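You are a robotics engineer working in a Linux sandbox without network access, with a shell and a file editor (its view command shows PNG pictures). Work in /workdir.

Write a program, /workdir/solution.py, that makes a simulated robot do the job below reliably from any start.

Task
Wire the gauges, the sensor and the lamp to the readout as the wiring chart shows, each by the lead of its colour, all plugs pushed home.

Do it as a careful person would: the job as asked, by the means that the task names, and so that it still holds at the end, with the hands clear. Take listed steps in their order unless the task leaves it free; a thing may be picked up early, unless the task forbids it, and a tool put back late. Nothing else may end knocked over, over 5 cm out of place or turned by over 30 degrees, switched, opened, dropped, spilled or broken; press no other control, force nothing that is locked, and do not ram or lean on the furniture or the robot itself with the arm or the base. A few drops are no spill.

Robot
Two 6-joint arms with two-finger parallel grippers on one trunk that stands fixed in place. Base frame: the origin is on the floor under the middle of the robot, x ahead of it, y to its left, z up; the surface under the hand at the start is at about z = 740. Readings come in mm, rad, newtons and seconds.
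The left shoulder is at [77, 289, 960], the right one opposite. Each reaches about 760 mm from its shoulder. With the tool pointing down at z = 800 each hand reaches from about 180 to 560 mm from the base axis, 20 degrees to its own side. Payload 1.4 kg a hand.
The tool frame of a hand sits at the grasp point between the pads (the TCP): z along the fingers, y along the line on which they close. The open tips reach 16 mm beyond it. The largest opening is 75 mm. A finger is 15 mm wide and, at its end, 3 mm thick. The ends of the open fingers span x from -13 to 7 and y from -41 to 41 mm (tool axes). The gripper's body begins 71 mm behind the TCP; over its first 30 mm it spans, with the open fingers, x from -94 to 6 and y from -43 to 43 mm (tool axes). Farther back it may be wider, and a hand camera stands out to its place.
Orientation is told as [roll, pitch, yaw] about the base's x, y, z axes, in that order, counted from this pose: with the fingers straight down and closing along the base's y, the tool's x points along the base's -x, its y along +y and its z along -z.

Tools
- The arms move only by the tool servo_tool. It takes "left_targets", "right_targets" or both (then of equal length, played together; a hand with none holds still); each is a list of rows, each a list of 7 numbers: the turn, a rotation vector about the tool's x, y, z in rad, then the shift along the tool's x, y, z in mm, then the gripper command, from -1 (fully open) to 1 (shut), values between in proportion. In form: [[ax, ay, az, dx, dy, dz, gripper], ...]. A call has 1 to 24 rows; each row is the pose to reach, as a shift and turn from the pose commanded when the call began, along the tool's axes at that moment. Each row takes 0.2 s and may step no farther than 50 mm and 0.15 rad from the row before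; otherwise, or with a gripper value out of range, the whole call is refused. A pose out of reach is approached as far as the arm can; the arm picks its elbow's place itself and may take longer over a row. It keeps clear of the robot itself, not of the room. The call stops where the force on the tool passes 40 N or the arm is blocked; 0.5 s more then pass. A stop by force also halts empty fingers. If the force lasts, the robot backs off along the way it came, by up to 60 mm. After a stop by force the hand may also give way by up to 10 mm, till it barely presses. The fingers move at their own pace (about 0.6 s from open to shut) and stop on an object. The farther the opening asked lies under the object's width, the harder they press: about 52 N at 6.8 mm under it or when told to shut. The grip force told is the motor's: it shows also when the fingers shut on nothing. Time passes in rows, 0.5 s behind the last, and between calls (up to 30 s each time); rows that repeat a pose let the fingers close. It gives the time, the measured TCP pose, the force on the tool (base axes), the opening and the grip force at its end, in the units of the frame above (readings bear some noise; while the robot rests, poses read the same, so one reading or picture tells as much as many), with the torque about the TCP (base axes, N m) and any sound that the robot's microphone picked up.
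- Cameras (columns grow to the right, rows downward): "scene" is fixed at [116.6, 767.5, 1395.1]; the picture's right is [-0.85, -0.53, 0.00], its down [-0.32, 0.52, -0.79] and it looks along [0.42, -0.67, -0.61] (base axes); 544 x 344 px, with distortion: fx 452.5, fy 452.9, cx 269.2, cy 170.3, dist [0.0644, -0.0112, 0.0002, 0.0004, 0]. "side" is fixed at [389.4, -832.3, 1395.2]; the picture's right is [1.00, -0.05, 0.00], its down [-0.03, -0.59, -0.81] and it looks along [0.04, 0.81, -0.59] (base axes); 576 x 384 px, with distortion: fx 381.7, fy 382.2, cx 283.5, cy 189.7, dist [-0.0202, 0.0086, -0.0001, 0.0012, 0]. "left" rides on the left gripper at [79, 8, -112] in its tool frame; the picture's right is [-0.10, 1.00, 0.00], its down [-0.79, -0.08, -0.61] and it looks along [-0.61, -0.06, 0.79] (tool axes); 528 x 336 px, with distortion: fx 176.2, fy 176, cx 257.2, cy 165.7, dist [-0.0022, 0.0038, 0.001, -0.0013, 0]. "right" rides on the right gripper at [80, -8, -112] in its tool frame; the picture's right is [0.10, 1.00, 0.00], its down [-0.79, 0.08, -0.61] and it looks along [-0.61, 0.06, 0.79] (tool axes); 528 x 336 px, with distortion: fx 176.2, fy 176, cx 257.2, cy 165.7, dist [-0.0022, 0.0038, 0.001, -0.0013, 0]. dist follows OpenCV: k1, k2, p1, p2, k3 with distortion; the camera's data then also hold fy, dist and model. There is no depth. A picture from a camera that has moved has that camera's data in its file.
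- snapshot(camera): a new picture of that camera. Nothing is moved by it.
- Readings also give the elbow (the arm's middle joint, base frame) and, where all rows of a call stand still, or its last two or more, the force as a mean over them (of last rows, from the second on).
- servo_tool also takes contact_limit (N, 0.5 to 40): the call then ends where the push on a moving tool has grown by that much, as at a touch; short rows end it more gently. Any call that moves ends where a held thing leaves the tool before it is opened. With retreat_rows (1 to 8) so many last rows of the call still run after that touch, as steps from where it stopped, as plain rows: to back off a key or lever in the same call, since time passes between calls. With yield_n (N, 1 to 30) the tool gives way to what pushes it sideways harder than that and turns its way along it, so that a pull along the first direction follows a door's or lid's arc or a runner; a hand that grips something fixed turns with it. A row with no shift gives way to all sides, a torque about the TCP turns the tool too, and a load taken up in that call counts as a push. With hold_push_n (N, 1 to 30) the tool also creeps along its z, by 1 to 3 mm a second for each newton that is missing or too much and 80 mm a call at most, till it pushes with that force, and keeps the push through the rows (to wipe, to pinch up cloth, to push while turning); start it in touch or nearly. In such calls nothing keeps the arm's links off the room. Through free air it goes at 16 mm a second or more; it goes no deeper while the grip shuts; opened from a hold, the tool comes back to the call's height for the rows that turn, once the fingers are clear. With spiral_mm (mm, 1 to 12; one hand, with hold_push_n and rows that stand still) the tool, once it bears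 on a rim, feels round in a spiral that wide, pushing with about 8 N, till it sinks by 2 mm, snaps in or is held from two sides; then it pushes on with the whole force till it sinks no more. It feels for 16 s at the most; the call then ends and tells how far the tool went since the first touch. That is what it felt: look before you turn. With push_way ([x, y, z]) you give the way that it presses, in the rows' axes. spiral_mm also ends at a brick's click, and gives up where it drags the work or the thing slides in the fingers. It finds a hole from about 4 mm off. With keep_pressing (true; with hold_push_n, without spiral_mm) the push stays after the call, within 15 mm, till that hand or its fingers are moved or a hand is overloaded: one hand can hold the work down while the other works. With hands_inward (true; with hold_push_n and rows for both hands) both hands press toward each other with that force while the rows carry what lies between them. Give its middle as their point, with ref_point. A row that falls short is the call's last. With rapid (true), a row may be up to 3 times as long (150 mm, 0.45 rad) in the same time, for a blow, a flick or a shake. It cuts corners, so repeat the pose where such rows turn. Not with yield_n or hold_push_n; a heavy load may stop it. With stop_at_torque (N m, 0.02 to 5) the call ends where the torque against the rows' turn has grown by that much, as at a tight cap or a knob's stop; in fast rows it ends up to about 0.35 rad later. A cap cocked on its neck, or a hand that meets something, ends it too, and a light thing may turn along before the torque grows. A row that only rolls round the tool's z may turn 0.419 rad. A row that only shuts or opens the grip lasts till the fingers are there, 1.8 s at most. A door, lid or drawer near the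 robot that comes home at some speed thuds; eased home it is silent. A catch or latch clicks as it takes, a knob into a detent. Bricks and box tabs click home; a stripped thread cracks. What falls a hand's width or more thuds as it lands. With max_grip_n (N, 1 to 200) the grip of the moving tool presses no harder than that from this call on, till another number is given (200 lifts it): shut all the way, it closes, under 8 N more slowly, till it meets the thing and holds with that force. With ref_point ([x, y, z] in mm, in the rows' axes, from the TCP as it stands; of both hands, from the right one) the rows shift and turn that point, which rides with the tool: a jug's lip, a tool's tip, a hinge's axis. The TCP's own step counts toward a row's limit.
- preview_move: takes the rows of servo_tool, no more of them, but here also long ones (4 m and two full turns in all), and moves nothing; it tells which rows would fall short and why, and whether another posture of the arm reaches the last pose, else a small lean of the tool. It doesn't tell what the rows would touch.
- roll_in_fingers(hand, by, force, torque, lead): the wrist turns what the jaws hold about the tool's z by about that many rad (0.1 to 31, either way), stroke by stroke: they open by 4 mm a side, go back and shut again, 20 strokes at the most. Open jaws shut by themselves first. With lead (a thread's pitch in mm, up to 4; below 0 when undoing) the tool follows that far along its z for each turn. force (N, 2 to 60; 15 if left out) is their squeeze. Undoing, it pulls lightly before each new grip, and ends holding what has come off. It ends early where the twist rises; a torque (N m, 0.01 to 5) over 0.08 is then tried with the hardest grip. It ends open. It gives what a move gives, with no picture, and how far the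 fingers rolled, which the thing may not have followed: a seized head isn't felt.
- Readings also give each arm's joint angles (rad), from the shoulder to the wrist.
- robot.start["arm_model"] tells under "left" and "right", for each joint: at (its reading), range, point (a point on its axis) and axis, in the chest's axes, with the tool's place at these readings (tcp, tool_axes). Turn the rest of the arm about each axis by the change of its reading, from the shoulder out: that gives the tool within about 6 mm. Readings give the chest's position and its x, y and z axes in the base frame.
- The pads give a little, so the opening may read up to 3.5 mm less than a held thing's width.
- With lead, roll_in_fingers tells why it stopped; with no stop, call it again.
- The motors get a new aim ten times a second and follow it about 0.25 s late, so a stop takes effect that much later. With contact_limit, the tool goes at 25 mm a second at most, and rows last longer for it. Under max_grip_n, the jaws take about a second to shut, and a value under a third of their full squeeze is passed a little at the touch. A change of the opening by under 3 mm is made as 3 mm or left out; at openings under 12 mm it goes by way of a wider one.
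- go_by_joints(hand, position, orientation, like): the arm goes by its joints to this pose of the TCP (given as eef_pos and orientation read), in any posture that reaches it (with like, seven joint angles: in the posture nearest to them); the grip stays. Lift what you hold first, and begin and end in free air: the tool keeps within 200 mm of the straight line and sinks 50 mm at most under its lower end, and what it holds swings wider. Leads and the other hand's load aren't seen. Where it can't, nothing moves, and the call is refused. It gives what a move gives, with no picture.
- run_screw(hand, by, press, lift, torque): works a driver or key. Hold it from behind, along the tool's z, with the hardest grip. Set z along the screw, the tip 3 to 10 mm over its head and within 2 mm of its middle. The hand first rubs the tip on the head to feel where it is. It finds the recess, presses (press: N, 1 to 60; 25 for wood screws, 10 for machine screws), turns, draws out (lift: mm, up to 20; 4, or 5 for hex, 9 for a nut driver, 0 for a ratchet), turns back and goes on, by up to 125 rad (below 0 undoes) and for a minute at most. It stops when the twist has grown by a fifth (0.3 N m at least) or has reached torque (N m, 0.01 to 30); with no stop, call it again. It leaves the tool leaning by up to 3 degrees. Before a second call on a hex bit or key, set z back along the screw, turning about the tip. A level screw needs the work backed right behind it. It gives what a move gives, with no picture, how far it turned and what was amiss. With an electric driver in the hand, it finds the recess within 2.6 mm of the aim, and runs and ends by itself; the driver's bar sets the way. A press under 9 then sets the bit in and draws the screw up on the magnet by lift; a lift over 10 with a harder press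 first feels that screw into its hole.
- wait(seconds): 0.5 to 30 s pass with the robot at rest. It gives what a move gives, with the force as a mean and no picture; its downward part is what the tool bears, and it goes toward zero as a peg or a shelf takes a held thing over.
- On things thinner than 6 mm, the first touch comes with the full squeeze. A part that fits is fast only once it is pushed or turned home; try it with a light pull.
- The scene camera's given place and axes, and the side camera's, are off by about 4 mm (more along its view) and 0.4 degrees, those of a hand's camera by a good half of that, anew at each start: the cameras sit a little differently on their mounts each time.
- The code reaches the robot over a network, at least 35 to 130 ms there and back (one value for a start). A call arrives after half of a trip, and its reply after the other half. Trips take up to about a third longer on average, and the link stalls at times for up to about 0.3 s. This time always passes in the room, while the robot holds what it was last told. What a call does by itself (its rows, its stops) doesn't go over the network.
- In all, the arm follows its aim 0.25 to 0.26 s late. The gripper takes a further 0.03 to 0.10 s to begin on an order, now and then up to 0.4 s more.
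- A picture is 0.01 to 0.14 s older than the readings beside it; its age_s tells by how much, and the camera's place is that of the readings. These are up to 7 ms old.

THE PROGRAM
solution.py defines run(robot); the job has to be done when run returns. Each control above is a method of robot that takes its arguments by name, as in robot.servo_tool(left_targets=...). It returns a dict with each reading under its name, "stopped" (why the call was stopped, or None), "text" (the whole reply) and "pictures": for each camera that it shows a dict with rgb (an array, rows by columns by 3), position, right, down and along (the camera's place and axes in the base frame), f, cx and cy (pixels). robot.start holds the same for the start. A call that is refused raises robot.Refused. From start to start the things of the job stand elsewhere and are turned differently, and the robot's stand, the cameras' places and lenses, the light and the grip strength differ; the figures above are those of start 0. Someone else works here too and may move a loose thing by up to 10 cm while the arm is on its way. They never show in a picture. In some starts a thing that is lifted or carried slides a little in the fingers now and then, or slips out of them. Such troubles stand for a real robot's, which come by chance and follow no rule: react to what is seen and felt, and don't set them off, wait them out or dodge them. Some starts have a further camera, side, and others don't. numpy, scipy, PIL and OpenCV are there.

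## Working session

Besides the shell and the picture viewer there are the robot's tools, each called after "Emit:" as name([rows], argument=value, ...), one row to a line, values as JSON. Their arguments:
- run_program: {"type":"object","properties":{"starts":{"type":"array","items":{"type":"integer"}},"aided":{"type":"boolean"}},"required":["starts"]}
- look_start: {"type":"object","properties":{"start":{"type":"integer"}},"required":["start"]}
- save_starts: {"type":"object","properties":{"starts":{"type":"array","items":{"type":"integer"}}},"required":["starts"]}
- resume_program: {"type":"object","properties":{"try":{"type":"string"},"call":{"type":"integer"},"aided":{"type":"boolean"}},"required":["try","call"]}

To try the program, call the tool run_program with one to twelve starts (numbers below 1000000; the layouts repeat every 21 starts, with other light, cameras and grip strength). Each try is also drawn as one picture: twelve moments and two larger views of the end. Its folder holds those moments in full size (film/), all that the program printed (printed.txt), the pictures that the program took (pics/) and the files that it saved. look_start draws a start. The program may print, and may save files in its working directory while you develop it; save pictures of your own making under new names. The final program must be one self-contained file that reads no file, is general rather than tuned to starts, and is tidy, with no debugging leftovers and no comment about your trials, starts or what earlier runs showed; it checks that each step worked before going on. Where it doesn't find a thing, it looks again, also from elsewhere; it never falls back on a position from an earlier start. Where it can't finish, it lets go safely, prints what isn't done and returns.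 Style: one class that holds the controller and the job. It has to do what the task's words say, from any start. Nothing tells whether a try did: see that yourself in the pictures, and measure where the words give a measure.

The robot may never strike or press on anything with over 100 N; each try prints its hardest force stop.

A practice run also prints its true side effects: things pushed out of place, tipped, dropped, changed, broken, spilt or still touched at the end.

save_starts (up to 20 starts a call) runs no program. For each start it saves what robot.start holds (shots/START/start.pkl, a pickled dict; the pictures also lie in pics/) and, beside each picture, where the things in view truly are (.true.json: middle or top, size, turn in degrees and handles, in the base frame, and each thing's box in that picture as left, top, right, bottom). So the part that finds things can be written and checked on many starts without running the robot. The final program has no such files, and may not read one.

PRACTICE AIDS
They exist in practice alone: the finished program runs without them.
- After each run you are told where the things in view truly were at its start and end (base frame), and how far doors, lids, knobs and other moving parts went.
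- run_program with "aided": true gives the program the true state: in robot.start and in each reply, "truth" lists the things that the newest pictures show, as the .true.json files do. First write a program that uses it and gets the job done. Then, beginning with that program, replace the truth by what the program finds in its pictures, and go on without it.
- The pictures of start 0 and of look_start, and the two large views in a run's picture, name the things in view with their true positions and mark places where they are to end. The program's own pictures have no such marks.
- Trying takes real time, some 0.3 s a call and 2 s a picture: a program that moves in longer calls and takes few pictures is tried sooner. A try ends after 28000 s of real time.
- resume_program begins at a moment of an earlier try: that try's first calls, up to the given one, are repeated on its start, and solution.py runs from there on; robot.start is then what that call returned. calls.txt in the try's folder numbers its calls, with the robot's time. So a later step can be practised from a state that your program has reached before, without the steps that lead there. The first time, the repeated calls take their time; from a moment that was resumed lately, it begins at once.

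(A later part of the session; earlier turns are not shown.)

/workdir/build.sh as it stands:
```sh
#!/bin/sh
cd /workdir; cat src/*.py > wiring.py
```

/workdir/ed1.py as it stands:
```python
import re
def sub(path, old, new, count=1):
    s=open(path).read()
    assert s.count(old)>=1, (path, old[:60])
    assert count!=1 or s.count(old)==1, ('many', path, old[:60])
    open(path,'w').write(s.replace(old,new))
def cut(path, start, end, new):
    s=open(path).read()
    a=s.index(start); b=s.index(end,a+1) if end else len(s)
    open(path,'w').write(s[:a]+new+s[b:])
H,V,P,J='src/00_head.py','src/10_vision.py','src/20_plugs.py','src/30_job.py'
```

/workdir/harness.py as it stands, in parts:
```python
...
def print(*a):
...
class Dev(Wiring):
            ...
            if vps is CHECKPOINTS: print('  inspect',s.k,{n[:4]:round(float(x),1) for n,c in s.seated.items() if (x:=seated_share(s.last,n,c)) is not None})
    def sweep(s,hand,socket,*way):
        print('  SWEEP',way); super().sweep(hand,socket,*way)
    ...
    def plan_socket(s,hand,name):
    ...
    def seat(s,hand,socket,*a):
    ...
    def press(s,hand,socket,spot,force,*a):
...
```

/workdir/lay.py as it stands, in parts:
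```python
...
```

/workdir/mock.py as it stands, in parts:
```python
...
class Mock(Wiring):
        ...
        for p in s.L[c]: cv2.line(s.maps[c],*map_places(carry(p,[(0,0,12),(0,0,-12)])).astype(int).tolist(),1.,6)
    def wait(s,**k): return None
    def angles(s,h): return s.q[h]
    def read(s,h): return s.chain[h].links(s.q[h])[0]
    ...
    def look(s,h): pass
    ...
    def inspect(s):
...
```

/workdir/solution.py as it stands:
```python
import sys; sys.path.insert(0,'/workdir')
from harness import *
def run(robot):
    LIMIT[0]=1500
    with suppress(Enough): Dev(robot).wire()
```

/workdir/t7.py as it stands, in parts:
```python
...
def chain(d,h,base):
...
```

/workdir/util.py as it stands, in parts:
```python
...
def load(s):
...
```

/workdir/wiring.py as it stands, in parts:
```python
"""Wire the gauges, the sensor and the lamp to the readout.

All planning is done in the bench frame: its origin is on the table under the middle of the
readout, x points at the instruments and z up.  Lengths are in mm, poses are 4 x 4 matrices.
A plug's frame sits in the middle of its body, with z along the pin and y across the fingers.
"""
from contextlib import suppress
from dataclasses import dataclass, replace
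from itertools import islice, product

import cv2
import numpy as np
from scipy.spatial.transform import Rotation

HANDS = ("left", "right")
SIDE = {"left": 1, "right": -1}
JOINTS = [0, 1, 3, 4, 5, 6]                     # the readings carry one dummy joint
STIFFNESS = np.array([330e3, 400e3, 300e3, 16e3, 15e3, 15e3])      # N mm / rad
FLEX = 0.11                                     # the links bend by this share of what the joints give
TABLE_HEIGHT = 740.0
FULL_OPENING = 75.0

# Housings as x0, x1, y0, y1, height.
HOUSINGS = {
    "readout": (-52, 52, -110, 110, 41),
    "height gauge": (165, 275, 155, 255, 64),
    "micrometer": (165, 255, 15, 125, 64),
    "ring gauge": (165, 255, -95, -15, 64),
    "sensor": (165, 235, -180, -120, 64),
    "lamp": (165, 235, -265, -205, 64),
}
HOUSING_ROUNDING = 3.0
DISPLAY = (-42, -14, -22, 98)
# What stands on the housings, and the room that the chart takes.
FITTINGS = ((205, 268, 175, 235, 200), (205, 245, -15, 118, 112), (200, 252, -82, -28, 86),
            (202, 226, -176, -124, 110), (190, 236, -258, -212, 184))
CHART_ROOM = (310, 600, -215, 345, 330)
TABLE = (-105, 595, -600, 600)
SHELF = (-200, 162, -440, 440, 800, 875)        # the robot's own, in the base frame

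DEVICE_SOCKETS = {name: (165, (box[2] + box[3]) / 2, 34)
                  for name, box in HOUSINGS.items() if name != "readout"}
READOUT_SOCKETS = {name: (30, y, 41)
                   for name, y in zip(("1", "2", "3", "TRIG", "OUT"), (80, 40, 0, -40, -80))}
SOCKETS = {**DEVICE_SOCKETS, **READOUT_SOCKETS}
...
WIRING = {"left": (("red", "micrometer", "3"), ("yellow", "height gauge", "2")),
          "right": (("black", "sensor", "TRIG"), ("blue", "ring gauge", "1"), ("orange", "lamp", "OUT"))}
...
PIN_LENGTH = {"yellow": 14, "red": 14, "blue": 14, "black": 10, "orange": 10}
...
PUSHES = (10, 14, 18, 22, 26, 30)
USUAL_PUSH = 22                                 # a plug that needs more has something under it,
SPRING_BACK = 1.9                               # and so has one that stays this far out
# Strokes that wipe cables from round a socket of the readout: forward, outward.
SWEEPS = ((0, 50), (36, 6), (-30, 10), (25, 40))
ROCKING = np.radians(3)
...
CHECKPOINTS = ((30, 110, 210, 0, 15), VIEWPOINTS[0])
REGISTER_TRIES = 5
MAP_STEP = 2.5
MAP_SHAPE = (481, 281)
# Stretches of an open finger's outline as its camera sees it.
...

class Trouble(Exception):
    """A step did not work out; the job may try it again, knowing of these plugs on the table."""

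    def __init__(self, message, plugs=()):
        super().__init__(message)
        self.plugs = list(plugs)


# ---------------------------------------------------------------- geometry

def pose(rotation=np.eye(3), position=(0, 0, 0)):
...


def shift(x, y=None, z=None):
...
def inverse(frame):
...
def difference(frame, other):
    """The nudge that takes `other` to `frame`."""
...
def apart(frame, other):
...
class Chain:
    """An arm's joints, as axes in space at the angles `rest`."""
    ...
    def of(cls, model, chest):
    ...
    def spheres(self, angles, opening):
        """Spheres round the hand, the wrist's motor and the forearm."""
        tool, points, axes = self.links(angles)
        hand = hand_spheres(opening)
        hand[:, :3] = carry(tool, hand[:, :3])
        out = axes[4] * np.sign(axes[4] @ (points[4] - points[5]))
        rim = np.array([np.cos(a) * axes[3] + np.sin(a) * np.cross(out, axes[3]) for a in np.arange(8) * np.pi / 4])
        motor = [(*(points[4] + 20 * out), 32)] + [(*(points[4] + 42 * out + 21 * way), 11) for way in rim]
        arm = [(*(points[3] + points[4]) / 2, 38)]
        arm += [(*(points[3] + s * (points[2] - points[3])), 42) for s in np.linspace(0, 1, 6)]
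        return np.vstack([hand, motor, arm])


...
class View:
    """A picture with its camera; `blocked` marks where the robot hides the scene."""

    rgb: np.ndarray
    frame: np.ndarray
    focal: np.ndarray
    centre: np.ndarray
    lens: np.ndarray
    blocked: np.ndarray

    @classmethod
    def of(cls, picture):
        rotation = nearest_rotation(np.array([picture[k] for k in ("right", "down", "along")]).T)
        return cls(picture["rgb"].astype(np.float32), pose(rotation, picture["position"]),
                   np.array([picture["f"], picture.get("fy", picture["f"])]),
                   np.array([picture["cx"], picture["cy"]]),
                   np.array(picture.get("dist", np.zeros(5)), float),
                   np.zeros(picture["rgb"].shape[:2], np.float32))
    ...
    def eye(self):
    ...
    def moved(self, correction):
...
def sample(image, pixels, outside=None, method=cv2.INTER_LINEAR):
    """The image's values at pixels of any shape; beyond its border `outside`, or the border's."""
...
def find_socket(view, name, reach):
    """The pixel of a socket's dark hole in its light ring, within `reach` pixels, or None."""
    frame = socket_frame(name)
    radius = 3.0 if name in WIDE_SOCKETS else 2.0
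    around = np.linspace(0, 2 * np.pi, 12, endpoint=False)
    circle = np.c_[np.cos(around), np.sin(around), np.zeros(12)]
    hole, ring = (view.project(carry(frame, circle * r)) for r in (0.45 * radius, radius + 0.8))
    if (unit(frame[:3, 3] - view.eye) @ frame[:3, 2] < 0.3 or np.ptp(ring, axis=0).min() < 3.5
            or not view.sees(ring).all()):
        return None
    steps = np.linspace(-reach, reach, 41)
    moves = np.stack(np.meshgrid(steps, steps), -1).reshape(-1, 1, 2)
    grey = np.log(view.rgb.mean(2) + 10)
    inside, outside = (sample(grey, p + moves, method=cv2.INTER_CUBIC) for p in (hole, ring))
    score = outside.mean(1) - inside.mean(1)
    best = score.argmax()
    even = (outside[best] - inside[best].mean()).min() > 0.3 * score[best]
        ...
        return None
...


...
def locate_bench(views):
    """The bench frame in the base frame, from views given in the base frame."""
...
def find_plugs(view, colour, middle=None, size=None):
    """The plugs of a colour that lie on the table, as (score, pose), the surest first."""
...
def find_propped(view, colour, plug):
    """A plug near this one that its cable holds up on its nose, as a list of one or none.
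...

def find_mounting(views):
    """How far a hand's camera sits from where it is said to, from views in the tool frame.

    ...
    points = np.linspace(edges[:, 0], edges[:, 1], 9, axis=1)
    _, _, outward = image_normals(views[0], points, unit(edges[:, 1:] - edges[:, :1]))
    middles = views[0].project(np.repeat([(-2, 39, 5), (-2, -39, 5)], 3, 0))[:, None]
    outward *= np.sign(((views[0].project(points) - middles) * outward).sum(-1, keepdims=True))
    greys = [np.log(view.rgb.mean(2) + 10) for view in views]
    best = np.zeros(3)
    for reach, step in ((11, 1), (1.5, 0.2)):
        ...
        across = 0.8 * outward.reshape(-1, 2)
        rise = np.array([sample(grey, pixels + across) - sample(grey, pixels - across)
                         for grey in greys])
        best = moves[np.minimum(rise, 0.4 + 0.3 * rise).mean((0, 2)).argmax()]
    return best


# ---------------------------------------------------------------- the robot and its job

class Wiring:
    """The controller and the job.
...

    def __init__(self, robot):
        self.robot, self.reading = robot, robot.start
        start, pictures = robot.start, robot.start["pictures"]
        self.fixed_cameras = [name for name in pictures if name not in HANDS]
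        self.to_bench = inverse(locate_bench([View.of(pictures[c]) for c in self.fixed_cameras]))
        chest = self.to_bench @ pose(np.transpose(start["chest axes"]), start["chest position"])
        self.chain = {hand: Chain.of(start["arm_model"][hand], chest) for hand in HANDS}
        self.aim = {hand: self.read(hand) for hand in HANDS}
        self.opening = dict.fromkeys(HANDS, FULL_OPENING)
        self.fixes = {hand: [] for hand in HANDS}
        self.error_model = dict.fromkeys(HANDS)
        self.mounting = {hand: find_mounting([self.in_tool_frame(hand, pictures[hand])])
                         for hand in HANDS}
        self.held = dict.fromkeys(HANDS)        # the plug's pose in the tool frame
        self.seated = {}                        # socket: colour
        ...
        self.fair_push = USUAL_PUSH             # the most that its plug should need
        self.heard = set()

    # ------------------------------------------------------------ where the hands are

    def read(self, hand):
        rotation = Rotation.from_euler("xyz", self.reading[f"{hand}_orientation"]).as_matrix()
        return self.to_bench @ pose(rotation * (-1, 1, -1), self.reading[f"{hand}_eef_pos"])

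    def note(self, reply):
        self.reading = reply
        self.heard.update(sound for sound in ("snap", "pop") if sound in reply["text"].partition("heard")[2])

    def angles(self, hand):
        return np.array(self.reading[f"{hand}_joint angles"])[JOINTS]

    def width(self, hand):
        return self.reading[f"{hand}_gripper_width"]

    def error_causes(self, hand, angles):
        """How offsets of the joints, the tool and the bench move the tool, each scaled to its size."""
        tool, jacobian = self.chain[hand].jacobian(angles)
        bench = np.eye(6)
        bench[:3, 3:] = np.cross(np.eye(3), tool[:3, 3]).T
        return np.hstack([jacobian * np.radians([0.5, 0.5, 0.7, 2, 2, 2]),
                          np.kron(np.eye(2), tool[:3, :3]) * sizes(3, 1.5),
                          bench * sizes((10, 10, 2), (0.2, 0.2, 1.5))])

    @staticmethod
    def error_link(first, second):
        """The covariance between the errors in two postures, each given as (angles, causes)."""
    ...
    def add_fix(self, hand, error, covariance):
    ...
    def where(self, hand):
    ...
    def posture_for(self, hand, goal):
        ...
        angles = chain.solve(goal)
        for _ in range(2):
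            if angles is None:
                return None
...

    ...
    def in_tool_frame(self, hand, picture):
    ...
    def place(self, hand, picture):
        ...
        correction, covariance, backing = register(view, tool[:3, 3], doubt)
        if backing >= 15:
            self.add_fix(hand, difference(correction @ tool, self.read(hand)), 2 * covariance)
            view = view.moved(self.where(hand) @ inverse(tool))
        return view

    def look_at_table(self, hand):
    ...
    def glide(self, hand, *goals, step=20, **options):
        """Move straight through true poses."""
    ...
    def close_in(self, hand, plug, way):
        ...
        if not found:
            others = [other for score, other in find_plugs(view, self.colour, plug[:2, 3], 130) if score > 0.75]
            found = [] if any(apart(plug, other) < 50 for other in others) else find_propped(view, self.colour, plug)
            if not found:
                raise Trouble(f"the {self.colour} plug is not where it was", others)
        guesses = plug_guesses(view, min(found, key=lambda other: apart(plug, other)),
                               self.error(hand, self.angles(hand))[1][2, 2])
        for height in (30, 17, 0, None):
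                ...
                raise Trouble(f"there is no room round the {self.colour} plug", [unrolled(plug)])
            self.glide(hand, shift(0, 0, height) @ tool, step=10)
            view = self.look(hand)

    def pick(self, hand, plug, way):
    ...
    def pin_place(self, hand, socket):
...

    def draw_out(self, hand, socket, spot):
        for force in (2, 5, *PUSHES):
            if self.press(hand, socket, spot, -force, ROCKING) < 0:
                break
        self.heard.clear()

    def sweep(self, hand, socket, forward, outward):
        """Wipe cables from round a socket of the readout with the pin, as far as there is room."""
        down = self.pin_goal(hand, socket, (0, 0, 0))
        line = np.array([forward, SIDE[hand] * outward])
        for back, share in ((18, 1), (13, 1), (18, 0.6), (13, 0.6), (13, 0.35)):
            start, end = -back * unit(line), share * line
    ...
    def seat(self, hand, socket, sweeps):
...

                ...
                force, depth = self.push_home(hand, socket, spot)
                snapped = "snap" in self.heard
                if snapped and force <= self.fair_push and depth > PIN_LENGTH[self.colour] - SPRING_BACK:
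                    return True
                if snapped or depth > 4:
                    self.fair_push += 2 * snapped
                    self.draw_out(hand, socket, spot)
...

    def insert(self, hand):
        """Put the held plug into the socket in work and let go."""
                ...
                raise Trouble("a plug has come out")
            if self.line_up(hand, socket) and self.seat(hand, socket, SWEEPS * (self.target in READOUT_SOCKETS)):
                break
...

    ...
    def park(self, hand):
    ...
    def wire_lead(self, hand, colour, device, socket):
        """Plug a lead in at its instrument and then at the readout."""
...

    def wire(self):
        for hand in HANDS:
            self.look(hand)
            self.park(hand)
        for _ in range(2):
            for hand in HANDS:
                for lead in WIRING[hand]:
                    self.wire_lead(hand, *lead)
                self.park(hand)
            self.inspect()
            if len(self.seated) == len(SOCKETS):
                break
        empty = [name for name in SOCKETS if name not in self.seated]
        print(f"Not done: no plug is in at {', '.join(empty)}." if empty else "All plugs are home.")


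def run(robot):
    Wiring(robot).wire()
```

View /workdir/v/a.png

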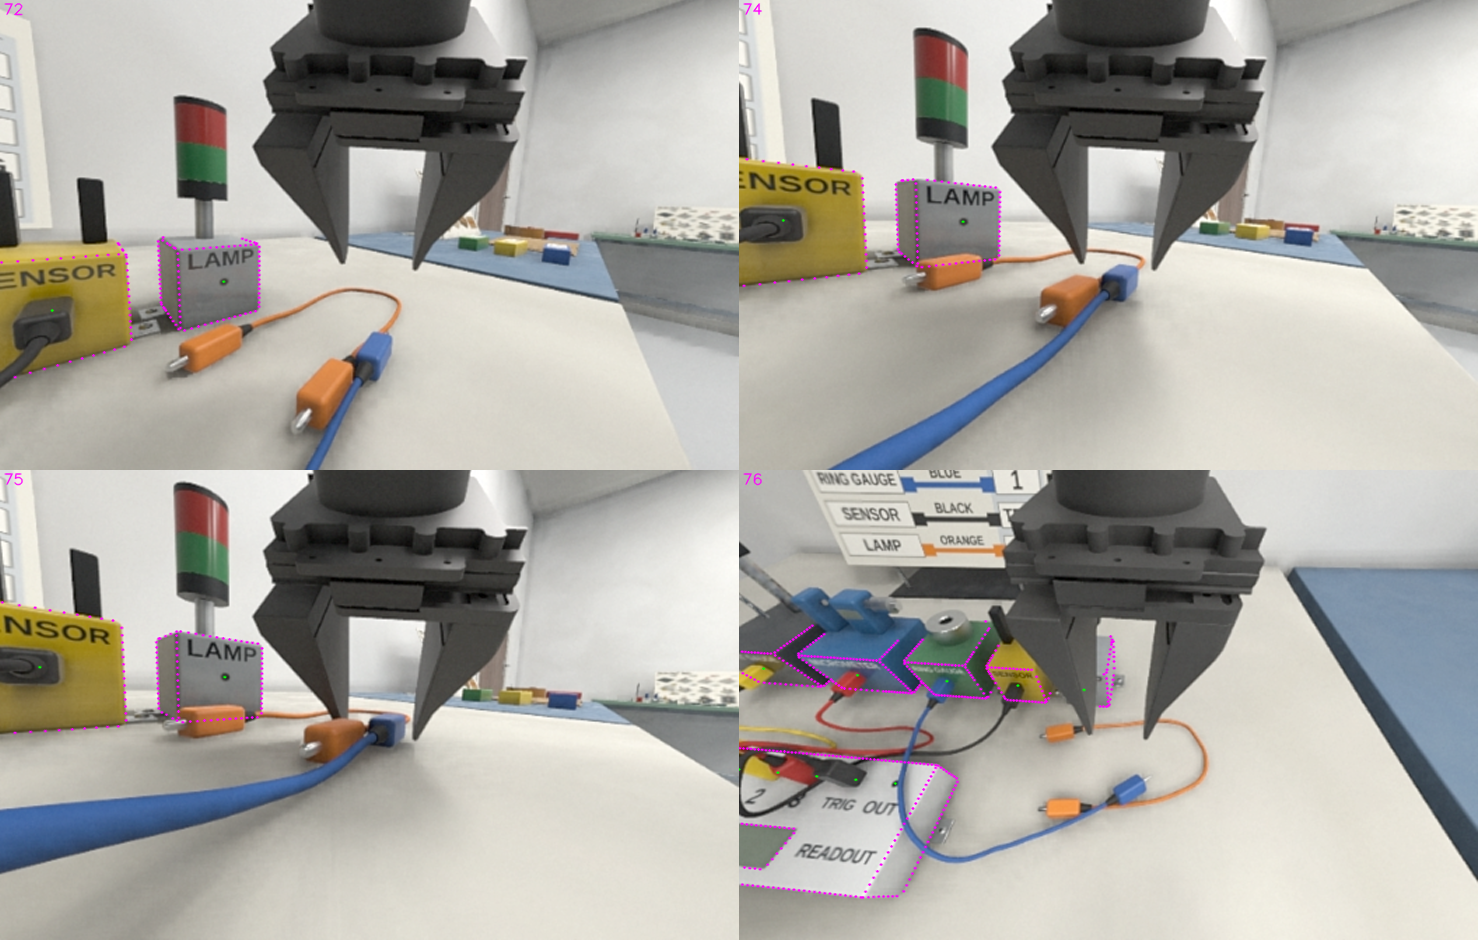

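```bash
cd /workdir; grep -l "slipped" runs/03[4-9]*/log.txt | tr '\n' ' '; cp -r src src_039; cat > e.py <<'E'
from ed1 import *
cut(J,'''    def __init__(self, robot):''','''        self.held = dict.fromkeys''','''    def __init__(self, robot):
        self.robot, self.reading = robot, robot.start
        self.to_bench = np.eye(4)               # from the base frame
        self.chain = {}
        self.aim = {}                           # the pose last commanded, as it is to be read
        self.opening = dict.fromkeys(HANDS, FULL_OPENING)
        self.fixes = {}
        self.error_model = {}
        self.mounting = {hand: find_mounting(self.in_tool_frame(hand, robot.start["pictures"][hand]))
                         for hand in HANDS}
''')
sub(J,'''        self.heard = set()

    # ------------------------------------------------------------ where the hands are
''','''        self.heard = set()

    # ------------------------------------------------------------ where the hands are

    def set_bench(self, bench):
        start = self.robot.start
        self.to_bench = inverse(bench)
        chest = self.to_bench @ pose(np.transpose(start["chest axes"]), start["chest position"])
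        for hand in HANDS:
            self.chain[hand] = Chain.of(start["arm_model"][hand], chest)
            self.aim[hand], self.fixes[hand] = self.read(hand), []

    def find_bench(self):
        """Locate the bench with the fixed cameras; tells whether a hand's camera bears that out.

        If not, the hands move out of the picture and it looks again.
        """
        pictures = [picture for name, picture in self.robot.start["pictures"].items() if name not in HANDS]
        for _ in range(3):
            self.set_bench(locate_bench([View.of(picture) for picture in pictures]))
            if max([self.look(hand).backing for hand in HANDS]) > 4 * LEAST_BACKING:
                return True
            for hand in HANDS:
                with suppress(Trouble):
                    self.glide(hand, shift(-20, SIDE[hand] * 70, 0) @ self.where(hand))
            pictures = [self.robot.snapshot(camera=name)["pictures"][name]
                        for name in self.robot.start["pictures"] if name not in HANDS]
        return False
''')
sub(J,'''        if backing >= 15:
            self.add_fix(hand, difference(correction @ tool, self.read(hand)), 2 * covariance)
            view = view.moved(self.where(hand) @ inverse(tool))
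        return view
''','''        if backing >= LEAST_BACKING:
            self.add_fix(hand, difference(correction @ tool, self.read(hand)), 2 * covariance)
        return replace(view.moved(self.where(hand) @ inverse(tool)), backing=backing)
''')
sub(V,'''    """A picture with its camera; `blocked` marks where the robot hides the scene."""
''','''    """A picture with its camera."""
''')
sub(V,'''    blocked: np.ndarray
''','''    blocked: np.ndarray                         # where the robot hides the scene
    backing: float = 0.0                        # the weight of the bench's edges that bear out its frame
''')
sub(H,'''REGISTER_TRIES = 5
''','''REGISTER_TRIES = 5
LEAST_BACKING = 15                              # for a view of the bench to count as a fix
''')
sub(P,'''def find_mounting(views):
    """How far a hand's camera sits from where it is said to, from views in the tool frame.''','''def find_mounting(view):
    """How far a hand's camera sits from where it is said to, from a view in the tool frame.''')
sub(P,'views[0]','view',count=0)
sub(P,'''    greys = [np.log(view.rgb.mean(2) + 10) for view in views]
''','''    grey = np.log(view.rgb.mean(2) + 10)
''')
sub(P,'''        rise = np.array([sample(grey, pixels + across) - sample(grey, pixels - across)
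                         for grey in greys])
        best = moves[np.minimum(rise, 0.4 + 0.3 * rise).mean((0, 2)).argmax()]
''','''        rise = sample(grey, pixels + across) - sample(grey, pixels - across)
        best = moves[np.minimum(rise, 0.4 + 0.3 * rise).mean(1).argmax()]
''')
cut(J,'''    def wire(self):''',None,'''    def wire(self):
        if not self.find_bench():
            print("Not done: the readout and the instruments were not found.")
            return
        for hand in HANDS:
            self.park(hand)
        for _ in range(2):
            for hand in HANDS:
                for lead in WIRING[hand]:
                    self.wire_lead(hand, *lead)
                self.park(hand)
            self.inspect()
            if len(self.seated) == len(SOCKETS):
                break
        empty = [name for name in SOCKETS if name not in self.seated]
        print(f"Not done: no plug is in at {', '.join(empty)}." if empty else "All plugs are home.")
''')
cut(J,'''    def draw_out(self''','''    def sweep(''','''    def draw_out(self, hand, socket, spot):
        """Pull harder and harder, but ease off once the pin gives, lest the soft arm spring back."""
        force, depth = 2, self.pin_place(hand, socket)[2]
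        for _ in range(14):
            before, depth = depth, self.press(hand, socket, spot, -force, ROCKING)
            if depth < 0:
                break
            force = force / 2 + 2 if depth < before - 3 else min(force + 4, PUSHES[-1])
        self.heard.clear()

''')
sub(J,'''                snapped = "snap" in self.heard
                if snapped and force <= self.fair_push and depth > PIN_LENGTH[self.colour] - SPRING_BACK:
                    return True
''','''                snapped = "snap" in self.heard
                easily = force <= self.fair_push or self.target in DEVICE_SOCKETS
                if snapped and easily and depth > PIN_LENGTH[self.colour] - SPRING_BACK:
                    return True
''')
sub(H,'''# a plug that needs more has something under it,''','''# at the readout, a plug that needs more stands on a cable,''')
sub(H,'''# and so has one that stays this far out''','''# and so does one that stays this far out''')
sub(J,'''            self.glide(hand, shift(0, 0, height) @ tool, step=10)
            view = self.look(hand)
''','''            self.glide(hand, shift(0, 0, height) @ tool, step=10 if height else 4)
            view = self.look(hand)
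''')
sub(H,'''        rim = np.array([np.cos(a) * axes[3] + np.sin(a) * np.cross(out, axes[3]) for a in np.arange(8) * np.pi / 4])
''','''        rim = [np.cos(a) * axes[3] + np.sin(a) * np.cross(out, axes[3]) for a in np.arange(8) * np.pi / 4]
''')
sub(J,'''            others = [other for score, other in find_plugs(view, self.colour, plug[:2, 3], 130) if score > 0.75]
            found = [] if any(apart(plug, other) < 50 for other in others) else find_propped(view, self.colour, plug)
            if not found:
''','''            others = [other for score, other in find_plugs(view, self.colour, plug[:2, 3], 130)
                      if score > 0.75]
            if all(apart(plug, other) > 50 for other in others):
                found = find_propped(view, self.colour, plug)
            if not found:
''')
sub(J,'''        for _ in range(2):
            socket = self.plan_socket(hand, self.target)''','''        sweeps = SWEEPS if self.target in READOUT_SOCKETS else ()
        for _ in range(2):
            socket = self.plan_socket(hand, self.target)''')
sub(J,"self.seat(hand, socket, SWEEPS * (self.target in READOUT_SOCKETS)):","self.seat(hand, socket, sweeps):")
sub('mock.py','''    def wait(s,**k): return None''','''    def wait(s,**k): return None
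    def find_bench(s): return True''')
E
python e.py; sh build.sh;  awk '{ if (length($0)>110) print FILENAME":"FNR": "length($0)}' src/*.py; python mock.py "[0,9]" "[0]" 0 2>&1 | cut -c1-220
cat > t84.py <<'E'
from harness import *
class R:
    Refused=Exception
    def __init__(s,st): s.start=st
    def wait(s,**k): return {**s.start,'text':''}
    def snapshot(s,camera): return s.start
    def servo_tool(s,**k): print('servo',np.array(list(k.values())[0][-1])); return {**s.start,'text':'','stopped':None}
for n in (0,1001,8008):
    st=pickle.load(open(f'shots/{n}/start.pkl','rb')); w=Wiring(R(st)); print(w.find_bench(),w.mounting,inverse(w.to_bench)[:3,3])
f=wiring.locate_bench
for d in ((60,0),(0,70),(-50,-50),(0,-110),(0,160)):
    wiring.locate_bench=lambda v: shift(*d,0)@f(v)
    w=Wiring(R(st)); w.set_bench(wiring.locate_bench([View.of(st['pictures']['scene'])])); print(d,[round(w.look(h).backing) for h in HANDS])
print(w.find_bench())
E
python t84.py
```

```text
runs/037_start31/log.txt 0 0 6s 1034 [micr] [3 60] pick40/15 [heig] [2 85] pick40/-15 [sens] pick46/15 [TRIG -75] [ring] [1 165] [lamp] [OUT -80] check2 OK
9 0 8s 1085 pick35/0 [micr] pick46/-15 [3 60] pick40/30 [heig] [2 80] PINCH30/0,d36 rest(220,-370,h55) [sens] pick46/15 [TRIG -75] [ring] [1 155] [lamp] [OUT -80] check2 OK
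True {'left': array([-3.1,  3.1,  3.3]), 'right': array([ 1.5, -3.7, -0.1])} [351.  38. 740.]
True {'left': array([ 0.1,  3.1, -3.3]), 'right': array([-1.5,  2.9,  2.9])} [356.  31. 740.]
True {'left': array([-3.1, -0.9, -1.5]), 'right': array([-2.1,  2.9,  1.1])} [353. -26. 740.]
(60, 0) [123, 96]
(0, 70) [92, 61]
(-50, -50) [138, 156]
(0, -110) [74, 93]
(0, 160) [63, 50]
servo [ 0.   0.  -0.  20.7 68.  -0.2 -1. ]
servo [ -0.    0.   -0.   21.4 -70.6   0.1  -1. ]
servo [ 0.   0.  -0.  20.7 68.  -0.2 -1. ]
servo [ -0.    0.   -0.   21.4 -70.6   0.1  -1. ]
servo [ 0.   0.  -0.  20.7 68.  -0.2 -1. ]
servo [ -0.    0.   -0.   21.4 -70.6   0.1  -1. ]
False
```

```bash
cd /workdir; cat > e.py <<'E'
from ed1 import *
cut(H,'"""Wire the gauges','class Trouble','''"""Wire the gauges, the sensor and the lamp to the readout.

Each lead is found with a hand's camera, plugged in at its instrument and then at the readout.
A plug counts as home once it is heard to snap in and is felt to stay in.

All planning is done in the bench frame: its origin is on the table under the middle of the
readout, x points at the instruments and z up.  Lengths are in mm, poses are 4 x 4 matrices.
A plug's frame sits in the middle of its body, with z along the pin and y across the fingers.
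"""
from contextlib import suppress
from dataclasses import dataclass, replace
from itertools import islice, product

import cv2
import numpy as np
from scipy.spatial.transform import Rotation

# The wiring chart, in an order that leaves each hand room beside the plugs that are already in.
WIRING = {"left": (("red", "micrometer", "3"), ("yellow", "height gauge", "2")),
          "right": (("black", "sensor", "TRIG"), ("blue", "ring gauge", "1"), ("orange", "lamp", "OUT"))}

# ---------------------------------------------------------------- the robot

HANDS = ("left", "right")
SIDE = {"left": 1, "right": -1}
JOINTS = [0, 1, 3, 4, 5, 6]                     # the readings carry one dummy joint
STIFFNESS = np.array([330e3, 400e3, 300e3, 16e3, 15e3, 15e3])      # N mm / rad
FLEX = 0.11                                     # the links bend by this share of what the joints give
FULL_OPENING = 75.0
GRIP_POINT = np.array([-3.0, 0.0, 9.0])         # the middle of the pads' hold on a plug
FINGERTIPS = np.array([(5.5, 0, 16), (-6, 0, 16)])                 # the corners of the fingers' ends
# Stretches of an open finger's outline as its camera sees it.
FINGER_EDGES = np.array([[(-21.2, 37.5, -3.7), (-7.5, 37.5, 12.9)],
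                         [(-5, 37.5, 15.3), (3, 37.5, 16)], [(5, 41.2, 14), (5, 44.9, -6)]])
SHELF = (-200, 162, -440, 440, 800, 875)        # x0, x1, y0, y1, z0, z1 in the base frame

# ---------------------------------------------------------------- the bench and the leads

TABLE_HEIGHT = 740.0
TABLE = (-105, 595, -600, 600)                  # boxes are x0, x1, y0, y1 and, if given, the height
HOUSINGS = {
    "readout": (-52, 52, -110, 110, 41),
    "height gauge": (165, 275, 155, 255, 64),
    "micrometer": (165, 255, 15, 125, 64),
    "ring gauge": (165, 255, -95, -15, 64),
    "sensor": (165, 235, -180, -120, 64),
    "lamp": (165, 235, -265, -205, 64),
}
HOUSING_ROUNDING = 3.0
DISPLAY = (-42, -14, -22, 98)
# What stands on the housings, and the room that the chart may take.
FITTINGS = ((205, 268, 175, 235, 200), (205, 245, -15, 118, 112), (200, 252, -82, -28, 86),
            (202, 226, -176, -124, 110), (190, 236, -258, -212, 184))
CHART_ROOM = (310, 600, -215, 345, 330)

DEVICE_SOCKETS = {name: (165, (box[2] + box[3]) / 2, 34)
                  for name, box in HOUSINGS.items() if name != "readout"}
READOUT_SOCKETS = {name: (30, y, 41)
                   for name, y in zip(("1", "2", "3", "TRIG", "OUT"), (80, 40, 0, -40, -80))}
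SOCKETS = {**DEVICE_SOCKETS, **READOUT_SOCKETS}
WIDE_SOCKETS = ("sensor", "lamp", "TRIG", "OUT")

HUES = {"red": 2, "orange": 24.5, "yellow": 48, "blue": 221, "green": 135}
PIN_LENGTH = {"yellow": 14, "red": 14, "blue": 14, "black": 10, "orange": 10}
PLUG_HALF = np.array([8.0, 8.0, 16.0])
PLUG_ROUNDING = 3.0
SLEEVE_RADIUS = 5.0
LEAD_RADIUS = 2.5
LEAD_SPAN = 280                                 # of the cable between the sleeves, not quite taut
ARCHES = (80, 170)                              # how far aside and how high a wired lead may stand

# ---------------------------------------------------------------- how the job is done

# Where the left hand looks over the table from (the right one is its mirror): x, y, z, heading, tilt.
VIEWPOINTS = ((50, 290, 160, 0, 0), (90, 290, 160, -50, 5), (-30, 370, 110, 0, 5), (200, 370, 150, -10, 10),
              (30, 130, 170, 50, 0), (90, 450, 110, -50, 5))
CHECKPOINTS = ((30, 110, 210, 0, 15), VIEWPOINTS[0])
REGISTER_TRIES = 5
LEAST_BACKING = 15                              # for a view of the bench to count as a fix
MAP_STEP = 2.5
MAP_SHAPE = (481, 281)

# Ways to take a lying plug or cable, as the tool's tilt and its turn from the pin's heading.
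FOR_DEVICE = [(40, 0), (35, 0), (40, 15), (40, -15), (40, 30), (40, -30)]
FOR_READOUT = [(47, 0), (44, 0), (46, 15), (46, -15), (46, 30), (46, -30)]
FROM_BEHIND = [(tilt, 0) for tilt in (25, 15, 5)]
FROM_AHEAD = [(tilt, 180) for tilt in (15, 30, 0, 40, -15)]
ASKEW = [(tilt, yaw) for yaw in (25, -25, 45, -45) for tilt in (20, 35, 45)]
CABLE_WAYS = [(tilt, side * yaw) for yaws, tilts in (((0, 180), (20, 30, 8)), ((25, 155), (20, 30)),
                                                     ((0, 180, 25, 155, 45, 135, 62, 118), (44,)))
              for yaw in yaws for side in (1, -1)[:1 + bool(yaw % 180)] for tilt in tilts]
HOVER = 65
GRASP_OPENING = 30
RELEASE_OPENING = 25
PLUG_WIDTHS = (12.5, 22)                        # between the fingers, flat or on edge
FLAT_WIDTH = 16.8
THINNEST = 0.6                                  # fingers closer than this hold nothing
REGRIP_ROLL = np.radians(22)
CRANE_HEIGHT = 400                              # from here a lead hangs free of the table,
OVERHANG = 80                                   # with its far end this much behind the held plug

ROOM_TO_PLUG = 2
BESIDE = (0, 9)                                 # where the pin feels for the face round a socket
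SEARCH = ((0, 0), (3, 0), (-3, 0), (1.5, 2.6), (-1.5, -2.6), (-1.5, 2.6), (1.5, -2.6), (6, 0), (-6, 0))
ROCKING = np.radians(3)
PUSHES = (10, 14, 18, 22, 26, 30)               # N
USUAL_PUSH = 22                                 # at the readout, a plug that needs more stands on a cable,
SPRING_BACK = 1.9                               # and so does one that stays this far out
# Strokes that wipe cables from round a socket of the readout: forward, outward.
SWEEPS = ((0, 50), (36, 6), (-30, 10), (25, 40))
ATTEMPTS = 24                                   # for one lead


''')
sub(H,'# ---------------------------------------------------------------- geometry\n','# ---------------------------------------------------------------- geometry\n')
sub(J,'# ---------------------------------------------------------------- the robot and its job','# ---------------------------------------------------------------- the controller and the job')
E
python e.py; sh build.sh; python - <<'E'
import importlib.util,sys,numpy as np,glob
src=''.join(open(f).read() for f in sorted(glob.glob('/workdir/src_039/*.py')))
import types
a=types.ModuleType('a'); sys.modules['a']=a; exec(src,a.__dict__)
sys.path.insert(0,'/workdir'); import wiring as b
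for k in set(vars(a))|set(vars(b)):
    if k.isupper() and repr(getattr(a,k,None))!=repr(getattr(b,k,None)): print('diff',k)
E
awk '{ if (length($0)>110) print FILENAME":"FNR": "length($0)}' wiring.py; grep -n -B3 -A3 "^def on_table\|^# ---.*controller\|^def run\|^# ---.*vision" wiring.py | head -50; python mock.py "[0]" "[0]" 0 | cut -c1-200; cp wiring.py solution.py
```

```text
diff LEAST_BACKING
373-        return np.vstack([hand, motor, arm])
374-
375-
376:# ---------------------------------------------------------------- vision
377-
378-@dataclass
379-class View:
--
658-    return rough @ frames[score.argmax()]
659-
660-
661:def on_table(points, margin):
662-    x0, x1, y0, y1 = TABLE
663-    x, y = points[..., 0], points[..., 1]
664-    return (x > x0 + margin) & (x < x1 - margin) & (y > y0 + margin) & (y < y1 - margin)
--
958-    return best
959-
960-
961:# ---------------------------------------------------------------- the controller and the job
962-
963-class Wiring:
964-    """The controller and the job.
--
1859-        print(f"Not done: no plug is in at {', '.join(empty)}." if empty else "All plugs are home.")
1860-
1861-
1862:def run(robot):
1863-    Wiring(robot).wire()
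0 0 6s 1034 [micr] [3 60] pick40/15 [heig] [2 85] pick40/-15 [sens] pick46/15 [TRIG -75] [ring] [1 165] [lamp] [OUT -80] check2 OK
```

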